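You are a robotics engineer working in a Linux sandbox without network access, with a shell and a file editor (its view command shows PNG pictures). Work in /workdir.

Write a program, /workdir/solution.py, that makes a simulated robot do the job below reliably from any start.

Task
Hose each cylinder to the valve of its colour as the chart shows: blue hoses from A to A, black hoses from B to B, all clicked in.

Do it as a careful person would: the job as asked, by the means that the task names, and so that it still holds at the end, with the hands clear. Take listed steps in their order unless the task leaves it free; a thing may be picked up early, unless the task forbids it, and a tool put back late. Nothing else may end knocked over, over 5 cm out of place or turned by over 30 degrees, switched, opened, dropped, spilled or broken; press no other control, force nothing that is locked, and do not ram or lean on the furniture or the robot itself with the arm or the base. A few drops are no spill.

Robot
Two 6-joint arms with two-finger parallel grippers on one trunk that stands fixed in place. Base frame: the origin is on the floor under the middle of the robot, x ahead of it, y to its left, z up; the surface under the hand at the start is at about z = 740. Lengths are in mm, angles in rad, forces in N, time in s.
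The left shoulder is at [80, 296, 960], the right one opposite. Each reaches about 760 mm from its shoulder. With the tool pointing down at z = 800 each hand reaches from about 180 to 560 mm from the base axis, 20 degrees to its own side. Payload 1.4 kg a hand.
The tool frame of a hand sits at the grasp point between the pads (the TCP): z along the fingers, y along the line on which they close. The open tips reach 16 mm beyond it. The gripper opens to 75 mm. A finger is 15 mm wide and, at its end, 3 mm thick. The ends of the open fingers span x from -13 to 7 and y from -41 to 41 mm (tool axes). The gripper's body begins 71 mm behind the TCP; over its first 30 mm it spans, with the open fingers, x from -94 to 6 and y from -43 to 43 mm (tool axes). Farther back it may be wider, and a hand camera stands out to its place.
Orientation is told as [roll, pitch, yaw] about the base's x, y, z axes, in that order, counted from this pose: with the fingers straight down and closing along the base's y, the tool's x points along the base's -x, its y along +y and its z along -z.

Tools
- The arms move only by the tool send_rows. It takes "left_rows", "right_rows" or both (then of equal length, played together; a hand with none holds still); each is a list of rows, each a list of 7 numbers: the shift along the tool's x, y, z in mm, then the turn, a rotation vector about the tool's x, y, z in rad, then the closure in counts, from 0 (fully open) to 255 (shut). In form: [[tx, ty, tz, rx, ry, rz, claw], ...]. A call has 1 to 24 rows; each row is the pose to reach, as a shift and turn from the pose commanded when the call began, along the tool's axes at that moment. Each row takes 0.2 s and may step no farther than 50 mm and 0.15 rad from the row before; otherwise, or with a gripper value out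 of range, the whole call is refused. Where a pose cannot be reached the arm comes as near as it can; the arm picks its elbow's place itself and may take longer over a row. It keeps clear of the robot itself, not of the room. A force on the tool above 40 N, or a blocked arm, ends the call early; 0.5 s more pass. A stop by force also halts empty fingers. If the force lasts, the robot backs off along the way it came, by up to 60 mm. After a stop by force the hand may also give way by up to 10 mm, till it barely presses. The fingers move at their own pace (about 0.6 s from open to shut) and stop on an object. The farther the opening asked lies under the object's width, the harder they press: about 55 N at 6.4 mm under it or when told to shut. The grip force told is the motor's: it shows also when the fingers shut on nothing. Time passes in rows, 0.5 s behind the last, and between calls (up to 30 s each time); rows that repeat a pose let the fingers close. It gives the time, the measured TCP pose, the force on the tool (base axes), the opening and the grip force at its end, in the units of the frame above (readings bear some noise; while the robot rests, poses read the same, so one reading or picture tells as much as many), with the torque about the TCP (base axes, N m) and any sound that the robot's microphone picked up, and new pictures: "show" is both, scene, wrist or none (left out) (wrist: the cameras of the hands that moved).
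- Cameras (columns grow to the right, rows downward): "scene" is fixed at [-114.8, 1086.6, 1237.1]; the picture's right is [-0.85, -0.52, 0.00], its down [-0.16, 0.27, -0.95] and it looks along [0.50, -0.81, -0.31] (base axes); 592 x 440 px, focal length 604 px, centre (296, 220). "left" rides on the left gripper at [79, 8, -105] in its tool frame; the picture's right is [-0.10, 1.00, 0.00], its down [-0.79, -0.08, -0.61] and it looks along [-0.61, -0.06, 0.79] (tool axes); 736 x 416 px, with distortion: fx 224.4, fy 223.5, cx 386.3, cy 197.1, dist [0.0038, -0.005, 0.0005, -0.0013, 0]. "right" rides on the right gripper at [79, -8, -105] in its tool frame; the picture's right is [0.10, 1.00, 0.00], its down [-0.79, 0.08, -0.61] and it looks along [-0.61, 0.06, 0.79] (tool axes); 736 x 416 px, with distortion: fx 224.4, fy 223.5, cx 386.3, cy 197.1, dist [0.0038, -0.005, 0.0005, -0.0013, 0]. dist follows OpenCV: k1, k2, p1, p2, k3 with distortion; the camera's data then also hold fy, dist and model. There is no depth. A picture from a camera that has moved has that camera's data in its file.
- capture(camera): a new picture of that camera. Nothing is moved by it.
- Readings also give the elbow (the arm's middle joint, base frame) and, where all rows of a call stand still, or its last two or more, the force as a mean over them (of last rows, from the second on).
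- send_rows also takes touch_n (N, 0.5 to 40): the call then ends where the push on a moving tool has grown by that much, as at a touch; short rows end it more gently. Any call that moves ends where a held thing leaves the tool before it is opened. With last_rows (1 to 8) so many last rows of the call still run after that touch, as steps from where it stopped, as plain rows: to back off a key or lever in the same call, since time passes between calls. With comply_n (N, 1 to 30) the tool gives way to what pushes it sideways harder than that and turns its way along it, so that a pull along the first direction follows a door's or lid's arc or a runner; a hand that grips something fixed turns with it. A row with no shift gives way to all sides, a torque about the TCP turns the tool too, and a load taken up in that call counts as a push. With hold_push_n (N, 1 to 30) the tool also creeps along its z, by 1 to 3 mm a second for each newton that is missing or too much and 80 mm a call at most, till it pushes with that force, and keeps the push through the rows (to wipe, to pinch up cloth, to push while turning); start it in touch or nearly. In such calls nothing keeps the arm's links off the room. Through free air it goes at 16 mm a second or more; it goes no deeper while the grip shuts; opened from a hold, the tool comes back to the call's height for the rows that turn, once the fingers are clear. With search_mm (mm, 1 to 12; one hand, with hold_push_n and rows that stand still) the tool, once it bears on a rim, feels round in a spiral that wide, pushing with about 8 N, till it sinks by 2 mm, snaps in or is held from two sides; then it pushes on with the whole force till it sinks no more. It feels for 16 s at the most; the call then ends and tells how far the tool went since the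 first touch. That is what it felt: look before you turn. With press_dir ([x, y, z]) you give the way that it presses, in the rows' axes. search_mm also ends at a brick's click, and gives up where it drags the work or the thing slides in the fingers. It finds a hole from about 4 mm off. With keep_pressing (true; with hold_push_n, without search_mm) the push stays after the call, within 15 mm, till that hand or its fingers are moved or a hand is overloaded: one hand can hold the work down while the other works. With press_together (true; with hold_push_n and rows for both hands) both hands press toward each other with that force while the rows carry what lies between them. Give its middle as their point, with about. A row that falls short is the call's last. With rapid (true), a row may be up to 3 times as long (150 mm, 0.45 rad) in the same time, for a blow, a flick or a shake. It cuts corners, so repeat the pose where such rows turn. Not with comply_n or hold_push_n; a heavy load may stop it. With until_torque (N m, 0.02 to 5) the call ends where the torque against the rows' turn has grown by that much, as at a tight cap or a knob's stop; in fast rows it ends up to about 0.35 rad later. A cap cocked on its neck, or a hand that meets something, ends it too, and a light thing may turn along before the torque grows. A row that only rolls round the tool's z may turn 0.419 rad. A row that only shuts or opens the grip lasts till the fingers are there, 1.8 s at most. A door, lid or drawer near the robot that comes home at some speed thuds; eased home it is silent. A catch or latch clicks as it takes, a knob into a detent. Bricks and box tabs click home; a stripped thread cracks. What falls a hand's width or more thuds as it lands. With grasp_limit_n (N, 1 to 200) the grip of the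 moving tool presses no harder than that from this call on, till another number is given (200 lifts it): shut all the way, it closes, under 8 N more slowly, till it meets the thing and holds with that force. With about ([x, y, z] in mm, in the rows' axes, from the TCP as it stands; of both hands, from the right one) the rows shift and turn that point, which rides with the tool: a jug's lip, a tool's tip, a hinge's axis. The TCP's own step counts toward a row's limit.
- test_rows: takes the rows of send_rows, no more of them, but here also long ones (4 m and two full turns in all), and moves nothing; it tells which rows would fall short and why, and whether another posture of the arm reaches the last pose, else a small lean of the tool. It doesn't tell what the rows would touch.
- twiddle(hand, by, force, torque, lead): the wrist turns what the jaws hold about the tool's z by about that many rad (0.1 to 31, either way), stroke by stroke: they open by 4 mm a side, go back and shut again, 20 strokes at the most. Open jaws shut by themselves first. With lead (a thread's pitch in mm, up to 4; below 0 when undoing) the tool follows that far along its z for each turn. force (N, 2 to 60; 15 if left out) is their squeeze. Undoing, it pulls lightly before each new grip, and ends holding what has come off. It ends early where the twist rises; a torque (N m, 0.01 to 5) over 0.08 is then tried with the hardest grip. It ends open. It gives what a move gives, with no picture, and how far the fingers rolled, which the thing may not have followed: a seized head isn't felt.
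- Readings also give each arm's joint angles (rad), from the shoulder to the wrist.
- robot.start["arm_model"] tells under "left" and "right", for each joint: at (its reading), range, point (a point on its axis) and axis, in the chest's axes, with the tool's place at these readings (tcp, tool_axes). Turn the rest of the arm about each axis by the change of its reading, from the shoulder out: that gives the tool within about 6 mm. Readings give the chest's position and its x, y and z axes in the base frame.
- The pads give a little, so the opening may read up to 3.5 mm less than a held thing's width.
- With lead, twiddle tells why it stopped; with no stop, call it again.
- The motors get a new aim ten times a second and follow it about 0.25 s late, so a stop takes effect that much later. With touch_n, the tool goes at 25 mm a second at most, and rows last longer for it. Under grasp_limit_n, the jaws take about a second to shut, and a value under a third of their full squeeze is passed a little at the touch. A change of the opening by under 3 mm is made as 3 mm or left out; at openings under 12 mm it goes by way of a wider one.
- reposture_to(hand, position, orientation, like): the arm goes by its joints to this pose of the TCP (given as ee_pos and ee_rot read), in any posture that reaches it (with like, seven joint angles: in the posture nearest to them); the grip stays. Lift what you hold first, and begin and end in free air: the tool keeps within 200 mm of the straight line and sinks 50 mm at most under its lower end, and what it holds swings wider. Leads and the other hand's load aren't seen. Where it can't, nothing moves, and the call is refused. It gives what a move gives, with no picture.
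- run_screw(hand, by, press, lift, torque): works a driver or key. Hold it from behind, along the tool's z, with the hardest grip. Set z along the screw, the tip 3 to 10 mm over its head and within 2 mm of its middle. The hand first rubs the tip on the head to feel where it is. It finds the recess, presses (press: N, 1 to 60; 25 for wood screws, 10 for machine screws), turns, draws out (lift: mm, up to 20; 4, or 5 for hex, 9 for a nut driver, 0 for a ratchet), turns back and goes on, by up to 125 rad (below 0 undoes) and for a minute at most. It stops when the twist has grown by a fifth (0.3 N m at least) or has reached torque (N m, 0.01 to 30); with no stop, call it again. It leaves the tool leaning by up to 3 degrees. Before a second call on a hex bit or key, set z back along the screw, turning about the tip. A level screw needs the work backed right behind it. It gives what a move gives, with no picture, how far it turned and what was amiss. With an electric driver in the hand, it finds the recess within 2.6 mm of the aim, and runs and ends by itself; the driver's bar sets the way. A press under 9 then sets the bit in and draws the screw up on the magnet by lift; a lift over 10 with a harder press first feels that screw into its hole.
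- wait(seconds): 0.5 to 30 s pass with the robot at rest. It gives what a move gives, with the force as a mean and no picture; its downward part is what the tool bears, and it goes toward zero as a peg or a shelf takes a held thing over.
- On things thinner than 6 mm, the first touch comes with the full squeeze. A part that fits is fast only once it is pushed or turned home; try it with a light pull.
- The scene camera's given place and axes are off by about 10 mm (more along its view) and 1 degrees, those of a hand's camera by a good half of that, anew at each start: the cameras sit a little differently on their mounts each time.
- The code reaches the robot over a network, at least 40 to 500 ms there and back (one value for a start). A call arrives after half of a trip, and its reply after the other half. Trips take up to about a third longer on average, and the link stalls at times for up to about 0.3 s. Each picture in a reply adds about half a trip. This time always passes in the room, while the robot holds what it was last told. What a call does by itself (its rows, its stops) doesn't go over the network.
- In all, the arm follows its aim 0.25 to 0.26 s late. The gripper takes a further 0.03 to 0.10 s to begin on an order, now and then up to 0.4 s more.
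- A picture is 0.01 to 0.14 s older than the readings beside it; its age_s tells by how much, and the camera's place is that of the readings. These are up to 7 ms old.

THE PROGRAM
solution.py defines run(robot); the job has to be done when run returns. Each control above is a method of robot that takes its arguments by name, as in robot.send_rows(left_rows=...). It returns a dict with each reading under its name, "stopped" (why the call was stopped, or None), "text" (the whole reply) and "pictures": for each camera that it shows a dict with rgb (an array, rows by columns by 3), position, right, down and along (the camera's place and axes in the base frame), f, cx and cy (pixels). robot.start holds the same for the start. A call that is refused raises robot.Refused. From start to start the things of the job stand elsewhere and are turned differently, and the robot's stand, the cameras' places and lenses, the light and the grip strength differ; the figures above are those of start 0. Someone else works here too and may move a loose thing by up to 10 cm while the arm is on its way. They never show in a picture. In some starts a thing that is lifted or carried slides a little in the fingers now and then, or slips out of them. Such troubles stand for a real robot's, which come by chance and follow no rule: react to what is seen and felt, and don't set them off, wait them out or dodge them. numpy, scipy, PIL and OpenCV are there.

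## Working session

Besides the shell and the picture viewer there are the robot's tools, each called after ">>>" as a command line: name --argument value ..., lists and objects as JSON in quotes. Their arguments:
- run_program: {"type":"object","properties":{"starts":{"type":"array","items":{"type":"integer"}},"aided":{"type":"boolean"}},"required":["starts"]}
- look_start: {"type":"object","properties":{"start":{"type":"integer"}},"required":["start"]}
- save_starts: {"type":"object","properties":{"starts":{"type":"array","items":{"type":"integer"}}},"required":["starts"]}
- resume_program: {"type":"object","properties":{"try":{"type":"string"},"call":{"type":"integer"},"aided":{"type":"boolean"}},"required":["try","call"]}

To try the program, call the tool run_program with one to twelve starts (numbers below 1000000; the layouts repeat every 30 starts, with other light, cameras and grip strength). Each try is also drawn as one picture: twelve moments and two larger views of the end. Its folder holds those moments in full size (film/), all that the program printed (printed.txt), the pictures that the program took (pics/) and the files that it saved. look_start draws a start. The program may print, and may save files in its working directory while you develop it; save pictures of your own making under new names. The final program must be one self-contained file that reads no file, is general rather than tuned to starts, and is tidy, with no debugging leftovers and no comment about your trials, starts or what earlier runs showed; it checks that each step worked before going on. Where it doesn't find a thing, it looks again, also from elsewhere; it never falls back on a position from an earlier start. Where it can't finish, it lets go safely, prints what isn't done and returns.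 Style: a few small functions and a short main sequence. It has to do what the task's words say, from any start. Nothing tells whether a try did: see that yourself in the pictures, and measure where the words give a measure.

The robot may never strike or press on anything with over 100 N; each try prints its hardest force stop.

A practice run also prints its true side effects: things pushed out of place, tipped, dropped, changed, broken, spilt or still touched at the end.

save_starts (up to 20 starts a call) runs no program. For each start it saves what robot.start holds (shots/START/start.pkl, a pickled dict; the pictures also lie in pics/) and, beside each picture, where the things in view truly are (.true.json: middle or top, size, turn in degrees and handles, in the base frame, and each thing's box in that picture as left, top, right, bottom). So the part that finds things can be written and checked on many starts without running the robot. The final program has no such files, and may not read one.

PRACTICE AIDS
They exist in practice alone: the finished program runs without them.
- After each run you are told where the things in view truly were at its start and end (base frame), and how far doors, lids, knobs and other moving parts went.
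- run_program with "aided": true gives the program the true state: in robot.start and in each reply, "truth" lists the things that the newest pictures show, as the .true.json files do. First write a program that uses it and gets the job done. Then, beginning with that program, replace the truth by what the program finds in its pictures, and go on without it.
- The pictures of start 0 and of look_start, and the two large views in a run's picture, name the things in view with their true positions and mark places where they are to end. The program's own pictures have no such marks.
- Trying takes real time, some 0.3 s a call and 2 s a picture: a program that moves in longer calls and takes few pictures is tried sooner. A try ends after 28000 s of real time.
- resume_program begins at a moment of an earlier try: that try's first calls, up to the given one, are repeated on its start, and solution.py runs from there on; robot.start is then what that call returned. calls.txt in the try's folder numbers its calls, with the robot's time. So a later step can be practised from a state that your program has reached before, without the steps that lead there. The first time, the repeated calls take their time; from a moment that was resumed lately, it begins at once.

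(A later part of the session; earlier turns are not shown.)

```bash
cd /workdir/dev; cat c_arm.py d_plate.py
```

```text
# Balls (x, y, z, radius) that cover an arm, in the frames of the elbow, the wrist and the tool.
ELBOW_BALLS = np.array([[115, 0, 0, 48], [185, 0, 0, 48]])
WRIST_BALLS = np.array([[0, 0, 0, 48], [0, 0, -70, 35], [36, 0, -70, 35], [73, 0, -70, 35]])
TOOL_BALLS = np.array([[-44, 0, -166, 35], [-44, 0, -120, 38], [-75, 30, -85, 20], [-75, -30, -85, 20],
                       [-15, 30, -85, 20], [-15, -30, -85, 20], [-85, 40, -62, 8], [-85, -40, -62, 8],
                       [-20, 0, -35, 26], [0, 0, 0, 14], [45, 0, -122, 10], [90, 0, -116, 18]])
RADII = np.r_[ELBOW_BALLS, WRIST_BALLS, TOOL_BALLS][:, 3]
TRUNK = np.array([[[-500, -500, 800], [155, 500, 910]], [[20, 250, 900], [125, 345, 1010]], [[20, -345, 900], [125, -250, 1010]]])


class Mishap(Exception):
    """A step did not work."""


class Arm:
    """One arm; poses are true ones, as far as the calibration knows them."""

    def __init__(self, robot, side):
        self.robot, self.side, self.other = robot, side, None
        self.sign = 1 if side == "left" else -1
        self.base = np.array(robot.start["arm_model"][side]["point"][0]) * [1, 1, 0] + robot.start["chest position"]
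        self.error = np.zeros(12)  # six joint offsets, then the camera's shift and turn on its mount
        self.claw, self.grip, self.middle = 0, None, 0.0
        self.note(robot.start)
        self.command = self.read
        picture = robot.start["pictures"][side]
        axes = Rotation.from_matrix(np.transpose([picture[k] for k in ("right", "down", "along")]))
        self.mount = inv(self.read) @ pose(axes.as_matrix(), picture["position"])

    def note(self, reply):
        self.reply = reply
        axes = Rotation.from_euler("xyz", reply[self.side + "_ee_rot"]).as_matrix()
        self.read = pose(axes, reply[self.side + "_ee_pos"]) @ DOWN
        self.q = joints(self.base, self.read)
        self.width = reply[self.side + "_grip_width"]
        self.force = np.array(reply[self.side + "_wrist_force"])

    def tool_at(self, q, error=None):
        error = self.error if error is None else error
        return frames(self.base, q + error[:6])[-1]

    def eye(self, error=None):
        """The camera's pose in the tool frame."""
        return twist((self.error if error is None else error)[6:]) @ self.mount

    @property
    def tool(self):
        return self.tool_at(self.q)

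    def joints_for(self, T):
        return joints(self.base, T) - self.error[:6]

    def as_read(self, T):
        return frames(self.base, np.clip(self.joints_for(T), *LIMITS.T))[-1]

    def heading(self, p):
        return np.arctan2(p[1] - self.base[1], p[0] - self.base[0])

    def balls(self, T):
        elbow, wrist = frames(self.base, np.clip(joints(self.base, T), *LIMITS.T))[1:3]
        return np.concatenate([apply(elbow, ELBOW_BALLS[:, :3]), apply(wrist, WRIST_BALLS[:, :3]), apply(T, TOOL_BALLS[:, :3])], -2)

    def room(self, T, boxes=(), other=None):
        """Millimetres left at pose(s) T to the other arm, the trunk and the boxes; a joint limit counts alike."""
        mine, theirs = self.balls(T), self.other.balls(self.other.tool if other is None else other)
        gaps = [(norm(mine[..., None, :] - theirs) - RADII).min(-1)]
        gaps += [norm(mine - np.clip(mine, *box)) for box in (*TRUNK, *boxes)]
        return np.minimum((np.min(gaps, 0) - RADII).min(-1), 200 * slack(self.joints_for(T)))

    def view(self):
        return View(self.robot.capture(camera=self.side)["pictures"][self.side], self.tool @ self.eye())

    def find_middle(self, views):
        """Where along the tool's y the camera sees the middle between the open fingers, dark in all its pictures."""
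        still = np.log(np.percentile([view.rgb.max(-1) for view in views], 85, 0) + 5).astype(np.float32)
        y, z = np.meshgrid(np.arange(36, 52, 0.25), np.arange(-4, 12))
        left, right = (np.diff(sample(still, views[0].project(np.dstack([0 * y + 7, s * y, z]), self.eye()))).argmax(1)
                       for s in (1, -1))
        self.middle = np.clip(np.mean(left - right) / 8, -2.5, 2.5)

    def line(self, *goals, step=40.0, angle=0.12):
        poses = [self.command]
        for T in goals:
            poses += between(poses[-1], self.as_read(T), step, angle)
        return poses[1:] + poses[-1:]

    def move(self, *goals, step=40.0):
        """Straight moves through the goals."""
        drive({self: self.line(*goals, step=step)})

    def arc(self, stops):
        """Poses through the stops along which all joints turn evenly."""
        q = np.clip(self.joints_for(np.array(stops)), *LIMITS.T)
        return self.tool_at(np.concatenate([np.linspace(a, b, int(abs(b - a).max() * 150) + 2) for a, b in zip(q, q[1:])]))

    def travel(self, goal, boxes, step=35.0):
        """Goes to a far pose, over the top where the direct way has too little room."""
        start, best = self.tool, None
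        enough = min(25, *self.room(np.array([start, goal]), boxes) - 3)
        for a, b in ((0, 0), (50, 0), (0, 50), (50, 50), (110, 50), (50, 110), (110, 110), (170, 110), (110, 170)):
            path = self.arc([start, shift(0, 0, a) @ start, shift(0, 0, b) @ goal, goal])
            room = min(self.room(path[::4], boxes).min(), enough)
            if best is None or room > best[0]:
                best = room, path
        if best[0] < enough: dbg('TIGHT travel', self.side, best[0], enough)
        poses = [self.command]
        for T in self.as_read(best[1]):
            d = untwist(inv(poses[-1]) @ T)
            if norm(d[:3]) > step or norm(d[3:]) > step / 300:
                poses.append(T)
        drive({self: poses[1:] + [self.as_read(goal)] * 2})

    def best_of(self, poses, cost, boxes, least=10):
        """Index of the cheapest pose that has room, or None; each row of poses has to have room as a whole."""
        room = self.room(poses, boxes).reshape(len(poses), -1).min(1)
        cost = np.where(room > least, cost - np.minimum(room, least + 25), np.inf)
        return cost.argmin() if np.isfinite(cost.min()) else None

    def near(self, T, boxes, least=15):
        """The pose nearest to T that has room."""
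        x, y, z, lean, roll = choices(*[(0, -30, 30, -60, 60, -100, 100)] * 2, (0, -25, 25, -50, 50), (0, -0.2, 0.2), (0, -0.2, 0.2))
        poses = shift(np.c_[x, y, z]) @ T @ turn(1, lean) @ turn(0, roll)
        best = self.best_of(poses, 2 * norm(np.c_[x, y, z, 200 * lean, 250 * roll]), boxes, least)
        if best is None:
            raise Mishap("the " + self.side + " hand has no room where it has to go")
        return poses[best]

    def settle(self, goal, within=0.7, tries=4):
        """Takes out what the soft joints leave between the goal and the tool."""
        for _ in range(tries):
            miss = untwist(inv(self.tool) @ goal)
            if norm(miss[:3]) < within and norm(miss[3:]) < 0.02:
                break
            target = self.command @ twist(miss)
            drive({self: [target] * 2})

    def creep(self, goal):
        """Goes in short steps; where something holds the hand back, it gives way again. Tells whether it got there."""
        steps = len(between(self.command, self.as_read(goal), 13, 0.13))
        way = np.linspace(joints(self.base, self.command), joints(self.base, self.as_read(goal)), steps + 1)
        poses = frames(self.base, way)[-1]
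        lags = [] #dbg
        for last, T in zip(poses, poses[1:]):
            drive({self: [T]})
            lags.append(round(norm((self.read - T)[:3, 3]))) #dbg
            if norm((self.read - T)[:3, 3]) > 20:
                drive({self: [last]})
                dbg('  held', self.side, lags)
                return False
        if max(lags) > 11: dbg('  crept', self.side, lags)
        return True

    def open(self, width):
        self.claw = int(np.clip(round(255 * (1 - width / 75)), 0, 255))
        drive({self: [self.command] * 2})


def drive(plan, pressing=False):
    """Plays each arm's poses, as the readings count them."""
    plan = {arm: [T for A, B in zip([arm.command, *poses], poses) for T in between(A, B, 48, 0.145)]
            for arm, poses in plan.items()}
    length, arm = max(map(len, plan.values())), next(iter(plan))
    robot, both = arm.robot, (arm, arm.other)
    for start in range(0, length, 24):
        part = {arm: [poses[k * len(poses) // length] for k in range(start, min(start + 24, length))]
                for arm, poses in plan.items()}
        rows = {arm.side + "_rows": [[*map(float, untwist(inv(arm.command) @ T)), arm.claw] for T in poses]
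                for arm, poses in part.items()}
        try:
            reply = robot.send_rows(**rows)
        except robot.Refused as refusal:
            raise Mishap("a move was refused: " + str(refusal))
        cut = reply["stopped"] or "out of reach" in reply["text"]
        for arm in both:
            arm.note(reply)
            if arm in part or reply["stopped"]:
                arm.command = arm.read if cut else part[arm][-1]
        for arm in both:
            if arm.grip and arm.width < 9:
                arm.grip = None
                raise Mishap("a plug slipped out of the " + arm.side + " hand")
        if reply["stopped"] and not pressing:
            raise Mishap("a move was stopped: " + reply["stopped"])
        if cut:
            return


def make_arms(robot):
    left, right = Arm(robot, "left"), Arm(robot, "right")
    left.other, right.other = right, left
    return left, right


# ---------------------------------------------------------------- the plate and the calibration

# Ports in the plate's frame (x away from the robot, y to its left, z = 0 on the white tops):
# for each of three rows valve A, valve B, cylinder A, cylinder B.
PORTS = np.array([[x, y, 0.0] for x in (-56, 0, 56) for y in (119, 67, -21, -116)])
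PORT_IS_A = np.arange(12) % 2 == 0
PATCHES = np.array([[[x, y, 0.0] for x in (-56, 0, 56)] for y in (93, -68)])  # colours of the valves, of the cylinders
TABLE_Z, PORT_HEIGHT = 740.0, 38.0


def plane(half, step):
    g = np.arange(-int(half / step), int(half / step) + 1) * step
    return np.stack([*np.meshgrid(g, g, indexing="ij"), np.zeros((len(g), len(g)))], -1)


def ring_response(red, step):
    """Correlation of a top view with a port's ring on its white ground."""
    r = norm(plane(11.5, step))
    mask = (r <= 11.5).astype(np.float32)
    ring = np.clip((r - 8.5) / max(step, 1.0) + 0.5, 0, 1)
    ring = (ring - ring[r <= 11.5].mean()) * mask

    def smear(image, kernel):
        return cv2.filter2D(image, -1, kernel.astype(np.float32), borderType=cv2.BORDER_REPLICATE)
    spread = smear(red * red, mask) - smear(red, mask) ** 2 / mask.sum()
    return smear(red, ring / np.linalg.norm(ring)) / np.sqrt(np.maximum(spread, 0) + 144 * mask.sum())


def spot_ports(view):
    """Pairs ports with rings of the picture, knowing only that the plate lies crosswise on the table."""
    grid = plane(330, 1.0) + [450, 30, TABLE_Z + PORT_HEIGHT]
    top = view.sample(grid)
    score = ring_response(top[..., 0], 1.0)
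    peaks = (score == cv2.dilate(score, np.ones((15, 15)))) & (score > 0.6)
    colour = cv2.blur(top, (11, 11))[peaks]
    found, model = grid[peaks] @ [1, 1j, 0], PORTS @ [1, 1j, 0]
    unlike = PORT_IS_A[:, None] != (colour[:, 2] > 1.5 * colour[:, 0] + 10)
    pairs = np.argwhere(~unlike)
    best, best_gaps = 0, np.full((12, 1), 99)
    for a, i in pairs:
        for b, j in pairs[pairs[:, 0] > a]:
            k = (found[j] - found[i]) / (model[b] - model[a])
            if 0.8 < abs(k) < 1.25 and abs(np.angle(k)) < 0.7:
                gaps = abs((found[i] + k * (model - model[a]))[:, None] - found) + 99 * unlike
                votes = np.maximum(0, 1 - (gaps.min(1) / 10) ** 2).sum()
                if votes > best:
                    best, best_gaps = votes, gaps
    ports = np.flatnonzero(best_gaps.min(1) < 10)
    return ports, view.project(grid[peaks][best_gaps.argmin(1)[ports]]) if len(ports) else None


def trace_ports(view, T, reach=4.0, step=0.4, half_hidden=None):
    """Exact pixels of the free ports, sought near where a camera at T (plate frame) would see them."""
    patch, k = plane(11.5 + reach, step), int(reach / step)
    ports, pixels = [], []
    for i, port in enumerate(PORTS):
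        px = view.project(patch + port, T)
        if unit(T[:3, 3] - port)[2] < 0.2 or not view.inside(px).all():
            continue
        red = sample(view.rgb[..., 0], px)
        white, n = np.percentile(red, 75), len(patch) // 2
        s = ring_response(np.clip(red, 0.45 * white, white), step)[n - k:n + k + 1, n - k:n + k + 1]
        a, b = np.unravel_index(s.argmax(), s.shape)
        if s[a, b] > (0.5 if i == half_hidden else 0.8) and 0 < min(a, b) and max(a, b) < 2 * k:
            off = [peak_offset(*s[a - 1:a + 2, b]) + a - k, peak_offset(*s[a, b - 1:b + 2]) + b - k, 0]
            ports.append(i)
            pixels.append(view.project(port + step * np.array(off), T))
    return np.array(ports, int), np.array(pixels).reshape(-1, 2)


def peak_offset(a, b, c):
    return (c - a) / (2 * (2 * b - a - c) + 1e-9)


def camera_from_ports(view, T, ports, pixels, mm=20.0, rad=0.1):
    """The camera's pose (plate frame) that fits the pixels, within about mm and rad of T."""
    def residual(x):
        return np.r_[(view.project(PORTS[ports], T @ twist(x)) - pixels).ravel() / 0.12, x[:3] / mm, x[3:] / rad]
    return T @ twist(fit(residual, np.zeros(6)))


def arch(hose):
    """Points of a hose that joins two ports, in the plate's frame."""
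    a, b = PORTS[list(hose)]
    t = np.linspace(0, np.pi, 40)[:, None]
    return (a + b) / 2 + np.cos(t) * (a - b) / 2 + (205 - 0.4 * norm(a - b)) * np.sin(t).clip(0) ** 0.7 * UP


class Plate:
    def __init__(self, arms):
        self.arms, self.sightings, self.colours, self.hoses = arms, [], [], []
        self.place = np.array([450.0, 30.0, TABLE_Z + PORT_HEIGHT, 0.0])

    @property
    def T(self):
        return shift(self.place[:3]) @ turn(2, self.place[3])

    @property
    def solid(self):
        """Boxes round the table, the blocks on the plate and the chart behind it."""
        return self.place[:3] + np.array([[[-230, -900, -99], [900, 900, -PORT_HEIGHT]], [[-76, -150, -40], [76, 185, 0]],
                                          [[168, -218, -40], [400, 218, 60]], [[205, -218, 60], [400, 218, 260]]])

    @property
    def boxes(self):
        """The same, and boxes round the hoses that are plugged in."""
        arches = [apply(self.T, arch(hose)) for hose in self.hoses]
        return np.array([*self.solid, *([points.min(0) - 12, points.max(0) + 12] for points in arches)])

    def sight(self, arm, view):
        """Finds the plate in a picture; keeps the camera's pose for the calibration, and the blocks' colours."""
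        T = inv(self.T) @ view.T
        known = sum(s[0] is arm for s in self.sightings) > 2
        ports, pixels = trace_ports(view, T, 9.0, 0.6) if known else spot_ports(view)
        for _ in range(3):
            if len(ports) < (5 if known else 7) or len(set(ports // 4)) < (2 if known else 3):
                return False
            T = camera_from_ports(view, T, ports, pixels, 200, 0.5)
            ports, pixels = trace_ports(view, T)
        self.sightings.append((arm, arm.q, T))
        rgb = sample(blur(view.rgb, 1.0), view.project(PATCHES, T)) + 5
        self.colours.append(np.where(in_the_open(apply(inv(T), PATCHES))[..., None], unit(rgb), np.nan))
        self.calibrate()
        return True

    def wanted(self):
        """The hoses of the chart, each as its port on a valve and its port on the cylinder of the same colour."""
        valves, cylinders = np.nanmedian(self.colours, 0)
        dbg('colours', valves.round(2).tolist(), cylinders.round(2).tolist())
        rows = min(permutations(range(3)), key=lambda rows: norm(valves - cylinders[list(rows)]).sum())
        if not norm(valves - cylinders[list(rows)]).max() < 0.25:
            raise Mishap("the colours of the valves and the cylinders could not be matched")
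        return [(4 * valve + b, 4 * cylinder + 2 + b) for valve, cylinder in enumerate(rows) for b in (0, 1)]

    def calibrate(self):
        """Fits the plate's place, the joints' offsets and the cameras' mounts to all sightings."""
        spread = np.r_[0.02, 0.015, 0.02, 0.04, 0.03, 0.05, 6, 6, 6, 0.01, 0.01, 0.01]

        def residual(x):
            out = [[(x[2] - TABLE_Z - PORT_HEIGHT) / 0.5]]
            for arm, error in zip(self.arms, x[4:].reshape(2, 12)):
                out.append(error / spread)
                mine = [s for s in self.sightings if s[0] is arm]
                if mine:
                    seen = shift(x[:3]) @ turn(2, x[3]) @ np.array([s[2] for s in mine])
                    D = inv(seen) @ arm.tool_at(np.array([s[1] for s in mine]), error) @ arm.eye(error)
                    out += [D[:, :3, 3].ravel() / 0.8, D[:, [2, 0, 1], [1, 2, 0]].ravel() / 0.0035]
            return np.concatenate(out)
        x = fit(residual, np.r_[self.place, self.arms[0].error, self.arms[1].error])
        self.place, self.arms[0].error, self.arms[1].error = x[:4], x[4:16], x[16:]
        self.rms=np.sqrt(np.mean(residual(x)**2)) #dbg


def park(arm, plate):
    goal = aim([250, arm.sign * 440, 960], arm.sign * 0.4)
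    if norm(arm.tool[:3, 3] - goal[:3, 3]) > 40:
        arm.travel(goal, plate.boxes)


def learn_plate(arms):
    """Each hand looks at the plate from many sides: that places the plate and calibrates the arm."""
    plate = Plate(arms)
    for arm in arms:
        park(arm, plate)
    for arm in arms:
        s, views = arm.sign, []
        for p, yaw, lean in (([370, s * 100, 960], 0, 0), ([400, s * 150, 950], -s * 0.5, 0.1), ([350, s * 40, 940], 0, 0.2),
                             ([300, s * 100, 990], 0, 0), ([450, s * 100, 990], 0, 0.1)):
            arm.travel(aim(p, yaw, lean), plate.boxes)
            views.append(arm.view())
            if plate.sight(arm, views[-1]):
                break
        else:
            raise Mishap("the " + arm.side + " hand did not see the plate")
        for yaw, lean in ((-1.5, 0.3), (-0.6, 0.45), (0.2, 0.3), (1.0, -0.5), (1.5, -0.6), (-0.9, -0.3), (-1.6, 0.8),
                          (-1.0, 0.9), (-0.5, 0.9), (0, 0.9), (-0.7, 1.1)):
            T = over_plate(arm, plate, s * yaw, lean)
            if T is not None:
                arm.travel(T, plate.boxes)
                views.append(arm.view())
                plate.sight(arm, views[-1])
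        arm.find_middle(views)
        park(arm, plate)
    return plate


def over_plate(arm, plate, yaw, lean):
    """A reachable pose of this yaw and lean whose camera has the ports in the open part of its picture."""
    spots = np.stack(np.meshgrid(np.arange(-220, 80, 20), np.arange(-260, 261, 20), [100, 130, 160, 200]), -1)
    T = aim(apply(plate.T, spots.reshape(-1, 3)), yaw, lean)
    eye = inv(plate.T) @ T @ arm.eye()
    c = apply(inv(eye), PORTS)
    seen = (in_the_open(c) & (eye[:, 2:3, 3] > 0.35 * norm(c))).sum(1)
    score = np.where(arm.room(T, plate.boxes) > 30, seen - norm(c).mean(1) / 50, -99)
    return T[score.argmax()] if score.max() > 2 else None


def in_the_open(c):
    """Whether points (camera axes) show in the part of a hand's picture that the gripper leaves free."""
    x, y = c[..., 0] / np.maximum(c[..., 2], 1), c[..., 1] / np.maximum(c[..., 2], 1)
    return (c[..., 2] > 40) & (abs(x) < 1.35) & (y > -0.75) & (y < np.maximum(-0.2, (abs(x) - 0.65) * 0.9))
```

```bash
cd /workdir/dev; cat e_plugs.py f_fetch.py
```

```text
# ---------------------------------------------------------------- seeing plugs

# A plug is a frame at the tip of its nipple whose x points out of the plug; its parts end at these x.
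SHOULDER, HEXAGON, COLLAR = -10.0, -30.0, -38.0
TUBE, METAL, MAT = range(3)


def ramp(x, low, high):
    return np.clip((x - low) / (high - low), 0, 1).astype(np.float32)


def materials(view, colour):
    """Per pixel, how much it looks like hose of this colour, like metal and like the green mat."""
    log = np.log(blur(view.rgb, 0.6) + 4)
    tint = log - log[..., 1:2]
    green = (abs(tint.sum(-1) + 0.55) < 0.33) & (tint.max(-1) < 0.12) & (log[..., 1] > 3.4)
    if green.sum() < 2000:
        return np.zeros_like(log)
    usual = np.median(tint[green], 0)
    tint, bright = tint - usual, log[..., 1] - np.percentile(log[..., 1][green], 60)
    mat = 1 - ramp(norm(tint) / -usual.sum(), 0.15, 0.56)
    blue, light = ramp(tint[..., 2] - tint[..., 0], 0.3, 0.9), ramp(bright + tint[..., 0], -0.25, 0.15)
    black = (1 - mat) * (1 - blue) * (1 - light)
    return np.dstack([blue if colour == "blue" else black, (1 - mat) * (1 - blue) * light, mat])


def plug_at(x, y, heading, tilt):
    """Plug(s) that touch the table, with the tip at x, y, pointing toward heading and tilted from upright."""
    z = TABLE_Z + np.maximum(2.4 * np.sin(tilt), 6.8 * np.sin(tilt) - 10 * np.cos(tilt))
    return shift(np.stack(np.broadcast_arrays(x, y, z), -1)) @ turn(2, heading) @ turn(1, np.pi / 2 - np.asarray(tilt))


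def beside(view, maps, plugs, along, across):
    """The materials seen so far along the plugs and so far across them."""
    tip, axis = plugs[..., None, :3, 3], plugs[..., None, :3, 0]
    side = unit(np.cross(axis, tip - view.T[:3, 3]))
    return sample(maps, view.project(tip + np.reshape(along, (-1, 1)) * axis + np.reshape(across, (-1, 1)) * side))


def likeness(view, maps, plugs, standing):
    """From 0 to 1: metal on the hexagon, hose behind it and the bare mat beside them; standing metal mirrors the mat."""
    def mean(along, across):
        return beside(view, maps, plugs, *np.meshgrid(along, across)).mean(-2).T
    hexagon, collar = mean([-13, -20, -27], [-4, 0, 4]), mean([-34], [-3, 0, 3])
    hose, by_hose = mean([-42, -49, -56], [0]), mean([-44, -54], [-8, 8])
    by_hexagon, ahead = mean([-15, -25], [-11, 11]), mean([-3], [-7, 7])
    tube = (collar[TUBE] + hose[TUBE]) / 2 - 0.8 * by_hose[TUBE]
    metal = (hexagon[METAL] + 1 - hexagon[MAT]) / 2 - 0.5 * (by_hexagon[METAL] + collar[METAL] + hexagon[TUBE])
    if standing:
        metal = 1 - 0.6 * hexagon[TUBE] - 0.5 * (by_hexagon[METAL] + collar[METAL])
    bare = (by_hose[MAT] + by_hexagon[MAT] + ahead[MAT]) / 3
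    return np.cbrt(np.maximum(tube, 0) * np.maximum(metal, 0) * bare)


def outline(eye, rays, plug, shape=np.zeros(5)):
    """For each ray: whether it meets the plug, whether that is on the metal, and how far along and across it passes.

    The shape holds the hose's bend, and by how much hose, hexagon and the metal's rear end seem to be wider."""
    axis, back = plug[:3, 0], eye - plug[:3, 3]
    side, cos = unit(np.cross(axis, rays)), rays @ axis
    u = (back @ axis - cos * (rays @ back)) / (1 - cos ** 2)
    v = side @ back - side @ plug[:3, 1:3] @ shape[:2] * (np.minimum(u - COLLAR, 0) / 40) ** 2
    soft = 3.2 * norm(back) / 224

    def slant(radius):
        return np.sqrt(np.maximum(radius ** 2 - v ** 2, 0)) * cos / np.sqrt(1 - cos ** 2)

    def cover(radius, rear, front, grow):
        h = abs(slant(radius))
        return np.prod(np.clip((np.array([radius - abs(v), u - rear + h, front + h - u]) + grow) / soft + 0.5, 0, 1), 0)
    parts = [cover(3, -999, SHOULDER, shape[2]), cover(5.5, COLLAR, SHOULDER, shape[2]),
             cover(7, HEXAGON, SHOULDER, shape[3]), cover(2.5, HEXAGON, -1.5, shape[3])]
    return np.max(parts, 0), np.clip((u - slant(6) - HEXAGON + shape[4]) / soft + 0.5, 0, 1), u, v


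def refine_plug(views, maps, plug, prior, hose=30):
    """Fits a plug to its pictures; prior(plug) adds what else is known of it, in standard deviations."""
    pixels = []
    for view, image in zip(views, maps):
        ends = view.project(apply(plug, [[5, 0, 0], [COLLAR - hose, 0, 0]]))
        low, high = np.clip([ends.min(0) - 25, ends.max(0) + 25], 0, view.size - 1).astype(int)
        px = np.mgrid[low[0]:high[0] + 1, low[1]:high[1] + 1].reshape(2, -1).T
        rays, seen = view.rays(px), image[px[:, 1], px[:, 0]]
        u, v = outline(view.T[:3, 3], rays, plug)[2:]
        wide = np.where(u > COLLAR - 3, 11, 7.5)
        clear = np.minimum(*(beside(view, image, plug, u, s * wide)[:, MAT] for s in (-1, 1))) > 0.7
        near = (u < 4) & (u > COLLAR - hose) & (abs(v) < wide)
        edge, joint = near & clear & ((u < HEXAGON - 4) | (plug[2, 0] > -0.5)), (abs(u - HEXAGON) < 6) & (abs(v) < 4)
        pixels.append((view.T[:3, 3], rays[near], seen[near], edge[near], joint[near]))

    def moved(x):
        return plug @ shift(HEXAGON, 0, 0) @ twist([*x[:3], 0, x[3] / 30, x[4] / 30]) @ shift(-HEXAGON, 0, 0)

    def residual(x):
        out = [prior(moved(x)), x / [8, 8, 8, 8, 8, 3, 3, 0.5, 0.5, 0.1]]
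        for eye, rays, seen, edge, joint in pixels:
            whole, metal = outline(eye, rays, moved(x), x[5:])[:2]
            weight = norm(eye - plug[:3, 3]) / 224
            out += [(whole - 1 + seen[:, MAT])[edge] * weight, (metal - 1 + seen[:, TUBE])[joint] * weight]
        return np.concatenate(out).astype(float)
    return moved(fit(residual, np.zeros(10), 8, eps=0.1))


def find_plugs(views, maps, centre, half, tilts=(np.pi / 2,), least=0.5):
    """Plugs on the table within half of centre, lying or at one of the tilts; the likeliest first, with scores."""
    soft = [blur(image, 0.8) for image in maps]
    spots, found = plane(half, 2.0).reshape(-1, 3) + [*centre[:2], 0], []
    for tilt in tilts:
        out, _, height = apply(plug_at(0, 0, 0, tilt), [-34, 0, 0])
        at = spots + height * UP
        at = at[sample(soft[0], views[0].project(at))[:, TUBE] > 0.5]
        for heading in np.arange(0, 6.28, 0.2 / np.sin(tilt)) if len(at) else ():
            plugs = plug_at(at[:, 0] - out * np.cos(heading), at[:, 1] - out * np.sin(heading), heading, tilt)
            scores = np.mean([likeness(view, image, plugs, tilt < 1) for view, image in zip(views, soft)], 0)
            found += zip(scores[scores > least].tolist(), plugs[scores > least])
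    kept = []
    for score, plug in sorted(found, key=lambda f: -f[0]):
        if all(norm((apply(inv(other) @ plug, [-30, 0, 0]) + [30, 0, 0]) / [26, 11, 11]) > 1 for _, other in kept):
            kept.append((score, plug))
    return kept


def flat_on_table(plug):
    return [(plug[2, 3] - TABLE_Z - 6.8) / 0.1, plug[2, 0] / 0.005]


# ---------------------------------------------------------------- fetching a hose from the table

PICK_SLANT = np.radians(56)
# The way of a hand that lays down a hose held by its bend, as mm toward the plugs and up: the legs stay taut.
LAYING = ((0, 200), (210, 200), (190, 175), (110, 155), (45, 110), (12, 55), (0, 10))


class NoHose(Mishap):
    """Both hands have searched the table in vain."""


class Grip:
    """A plug between the fingers: its pose in the tool frame, and the side to which its hose bends."""

    def __init__(self, arm, plug, bend):
        self.plug, self.bend = plug, bend
        self.plug[1, 3] = arm.middle

    @property
    def slant(self):
        """The angle between the plug and the fingers."""
        return np.arctan2(self.plug[0, 0], self.plug[2, 0])


def grasp(plug, slant, depth, along=-24.0, roll=0.0):
    """Tool pose(s) with the camera on the nipple's side and the plug's axis so deep past the TCP."""
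    return plug @ turn(0, roll) @ shift(along, 0, 0) @ aim([0, 0, 0], np.pi, slant - np.pi / 2) @ shift(0, 0, -depth)


def heading_of(plug):
    return np.arctan2(plug[1, 0], plug[0, 0])


def level(heading):
    return np.stack([np.cos(heading), np.sin(heading), 0 * heading], -1)


def trace_hose(view, tube, plug, steps=32):
    """Follows a lying hose from its plug round the bend: points 7 mm apart, and its heading at each."""
    turns = np.arange(-4, 5) * 0.09
    points, headings = apply(plug, [[[COLLAR, 0, -3.5]]]), np.full((1, 1), heading_of(plug) + np.pi)
    scores = np.zeros(1)
    for k in range(steps):
        ahead = headings[:, -1:] + turns
        spots = points[:, -1:] + 7 * level(ahead)
        gain = scores[:, None] + view.sample(spots, tube) - (8 if k < 14 else 1.5) * turns ** 2
        old, new = np.unravel_index(np.argsort(-gain, None)[:400], gain.shape)
        points, headings = np.c_["1", points[old], spots[old, new, None]], np.c_[headings[old], ahead[old, new]]
        scores = gain[old, new]
    return points[0], headings[0]


class Look:
    """A picture of the table with its lying plugs of one colour, and maps of such hose and of bare mat."""

    def __init__(self, view, colour, centre, half):
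        maps, disc = materials(view, colour), cv2.getStructuringElement(cv2.MORPH_ELLIPSE, (13, 13))
        on_mat = ramp(cv2.morphologyEx(maps[..., MAT], cv2.MORPH_CLOSE, disc), 0.8, 1)
        line = ramp(cv2.morphologyEx(np.log(blur(view.rgb[..., 1], 0.8) + 4), cv2.MORPH_BLACKHAT, disc), 0.08, 0.33)
        self.view, self.bare = view, np.minimum(maps[..., MAT], 1 - line)
        self.tube = blur(maps[..., TUBE] if colour == "blue" else np.maximum(line, maps[..., TUBE]) * on_mat, 1.0)
        found = find_plugs([view], [maps], centre, half, least=0.6)[:10]
        self.plugs = [refine_plug([view], [maps], plug, flat_on_table) for _, plug in found]

    def clutter(self, plug):
        """Square millimetres of other things where the fingers come down beside a plug."""
        across = np.outer([-1, 1], np.arange(12, 21, 2))
        return 4 * ramp(1 - beside(self.view, self.bare, plug, *choices(np.arange(-60, -19, 2), across)), 0.4, 0.8).sum()


class Lying:
    """A hose on the table, traced in a picture from one of its plugs."""

    def __init__(self, look, plug):
        view, self.plug, self.clutter = look.view, plug, look.clutter(plug)
        self.points, self.headings = trace_hose(view, look.tube, plug)
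        turned = self.headings[-1] - self.headings[0]
        self.bend, self.seen = np.sign(turned), view.sample(self.points, look.tube) > 0.35
        self.whole = abs(turned) > 1.0 and self.seen.mean() > 0.8
        self.neat = self.whole and 1.9 < abs(turned) < 3.45 and abs(self.headings[14] - self.headings[0]) < 1.1
        gaps = np.outer([-1, 1], 5 + norm(plug[:3, 3] - view.T[:3, 3]) / 50 + np.array([0, 4, 8])).reshape(6, 1, 1)
        self.alone = view.sample(self.points + gaps * level(self.headings + np.pi / 2), look.bare).min(0) > 0.35
        self.cost = plug[0, 3] + 2 * min(self.clutter, 100) + 300 * (1 - self.alone.mean()) + 150 * (not self.neat)


def pick_poses(plug):
    """Poses to look at a lying plug closely, to hover over it and to grip it."""
    return np.stack([grasp(plug @ shift(back, 0, up), PICK_SLANT, 16.5, -19) for back, up in ((-55, 22), (0, 22), (0, 0))], -3)


def pick_room(arm, plate, plug):
    return arm.room(pick_poses(plug), plate.boxes[1:]).min(-1)


def pick(arm, plate, colour, hose):
    """Takes a lying plug after a close look at it."""
    close = pick_poses(hose.plug)[0]
    arm.open(23)
    arm.travel(arm.near(shift(50 * UP) @ close, plate.boxes, 5), plate.boxes)
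    arm.move(close)
    look = Look(arm.view(), colour, apply(hose.plug, [-34, 0, 0]), 20)
    plug = min(look.plugs, key=lambda plug: norm(plug[:3, 3] - hose.plug[:3, 3]), default=None)
    if plug is None or plug[:3, 0] @ hose.plug[:3, 0] < 0.8 or pick_room(arm, plate, plug) < 2:
        raise Mishap("the plug was not where it had been seen")
    _, over, down = pick_poses(plug)
    arm.move(over)
    arm.settle(over, 1.0)
    arm.move(shift(-5 * UP) @ down, step=8)
    arm.open(0)
    miss = (arm.tool - down)[:3, 3]
    dbg('pick', arm.side, plug[:3, 3].round(), 'clutter %.0f %.0f' % (hose.clutter, look.clutter(plug)), 'miss', miss.round(1), arm.width, arm.force)
    if not (11.6 < arm.width < 15.5 and miss[2] < 1.5):
        raise Mishap("the fingers missed the lying plug")
    arm.grip = Grip(arm, inv(down) @ plug, hose.bend)
    arm.move(*(arm.near(shift(z * UP) @ down, plate.boxes, 5) for z in (60, 170)), step=15)


def free_places(arm, plate, looks, bend):
    """Poses for the plug of a hose to be laid anew: on bare mat and easy to pick, the best first."""
    x, y, heading = choices(np.arange(210, 380, 30), np.arange(60, 400, 40), (1.5, 1.8, 2.1))
    plugs = plug_at(x, arm.sign * y, -arm.sign * heading, np.pi / 2)
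    along, across = choices(np.arange(-215, 36, 5), np.arange(-30, 96, 5))
    area = apply(plugs, np.c_[along, -bend * across, 0 * along - 5])
    taken = np.max([look.view.sample(area, look.bare) for look in looks], 0) < 0.5
    room = np.min([pick_room(arm, plate, plugs @ turn(2, off)) for off in (-0.3, 0.3)], 0)
    cost = taken @ np.where(along > -90, 3, 1) + 10 * np.maximum(15 - room, 0) + abs(y - 250) / 4
    return plugs[np.argsort(cost)[:12]]


def at_rest(plug, bend):
    """Points and headings, as in a trace, of a hose that lies in its natural U from this plug."""
    headings = heading_of(plug) + np.pi + bend * np.pi * ramp(np.arange(33), 17, 31)
    return apply(plug, [COLLAR + 7, 0, 0]) + 7 * np.cumsum(level(headings), 0), headings


def plan_drag(arm, plate, looks, hose, tried):
    """Poses to pinch a lying hose, to carry it hanging to a free place and to draw it out there; None if out of reach."""
    k, flip, lean = choices(np.arange(2, len(hose.points) - 1), (0, np.pi), np.arange(-3, 7) * 0.15)

    def pinching(points, headings):
        return aim(np.c_[points[k, :2], TABLE_Z + 16 * np.cos(lean) + 3 * abs(np.sin(lean))], headings[k] + flip, lean)
    pinch, crowded = pinching(hose.points, hose.headings), ~(hose.alone[k - 1] & hose.alone[k] & hose.alone[k + 1])
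    cost = 4 * abs(k - 24) + 20 * abs(lean) + 100 * crowded + 300 * ~hose.seen[k] + 100 * failures(hose.points[k], tried)
    for place in free_places(arm, plate, looks, hose.bend):
        down = pinching(*at_rest(place, hose.bend))
        way = [shift(out * place[:3, 0] + up * UP) @ down for out, up in LAYING]
        best = arm.best_of(np.stack([shift(12 * UP) @ pinch, shift(40 * UP) @ pinch, *way], 1), cost, plate.boxes, 4)
        if best is not None and cost[best] < 300:
            return pinch[best], [T[best] for T in way]
    return None


def drag(arm, plate, pinch, way):
    """Lays a hose anew."""
    arm.open(25)
    arm.travel(shift(40 * UP) @ pinch, plate.boxes)
    arm.move(shift(15 * UP) @ pinch)
    arm.settle(shift(15 * UP) @ pinch, 1.0)
    arm.move(shift(-2.5 * UP) @ pinch, step=6)
    arm.open(0)
    dbg('pinch', arm.side, pinch[:3, 3].round(), (arm.tool - pinch)[:3, 3].round(1), arm.width, arm.force, 'to', way[-1][:3, 3].round())
    if arm.width < 2.5:
        raise Mishap("the fingers missed the hose")
    arm.move(shift(40 * UP) @ pinch, step=15)
    for T in way[:2]:
        arm.travel(T, plate.boxes, 22)
    arm.robot.wait(seconds=1.0)
    arm.move(*way[2:], step=14)
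    arm.open(25)
    arm.move(arm.near(shift(50 * UP) @ arm.tool, plate.boxes, 5))


def failures(points, tried):
    """How often the fingers have already gone to these points."""
    return sum(norm((points - spot)[..., :2]) < 12 for spot in tried)


def survey(arm, plate, colour, looks, x, y, lean):
    """Adds a look at the table from over a spot; tells the hoses that show in it."""
    arm.travel(arm.near(aim([x, y, 950], arm.heading([x, y]) / 2, lean), plate.boxes), plate.boxes)
    looks.append(Look(arm.view(), colour, arm.tool[:3, 3] + [100, 0, 0], 280))
    hoses = [Lying(looks[-1], plug) for plug in looks[-1].plugs]
    for h in hoses: dbg('  plug', h.plug[:3, 3].round(), round(np.degrees(heading_of(h.plug))), 'clutter %.0f seen %.2f alone %.2f turn %.0f' % (h.clutter, h.seen.mean(), h.alone.mean(), np.degrees(h.headings[-1] - h.headings[0])), h.neat, 'room %.0f' % pick_room(arm, plate, h.plug))
    return hoses


def fetch(plate, colour, tried, fussy=True):
    """Ends with a hose of this colour hanging from one hand by a plug, or laid anew where that can be done."""
    own = plate.arms[colour != "blue"]
    for arm in (own, own.other):
        s, looks, hoses = arm.sign, [], []
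        y = plate.place[1] * 0.6 + s * 320
        park(arm.other, plate)
        arm.open(75)
        for k, spot in enumerate(((260, y, 0), (370, y, 0), (470, y, 0.25), (260, s * 80, 0), (330, y + s * 170, 0.1),
                                  (500, y - s * 90, 0.5), (490, y + s * 100, 0.45), (260, y + s * 90, -0.25))):
            hoses = sorted(hoses + survey(arm, plate, colour, looks, *spot), key=lambda hose: hose.cost)
            for hose in hoses:
                if ((hose.neat or hose.whole and len(tried) > 3) and hose.clutter < 30 and (k > 1 or hose.alone.mean() > 0.9)
                        and not failures(hose.plug[:3, 3], tried) and pick_room(arm, plate, hose.plug) > 8):
                    tried.append(hose.plug[:3, 3])
                    return pick(arm, plate, colour, hose)
            for hose in hoses if k > 1 else ():
                poses = (hose.whole or not fussy and hose.seen[:10].all()) and plan_drag(arm, plate, looks, hose, tried)
                if poses:
                    tried.append(poses[0][:3, 3])
                    return drag(arm, plate, *poses)
    if fussy:
        return fetch(plate, colour, tried, False)
    raise NoHose("no " + colour + " hose was found within reach")
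```

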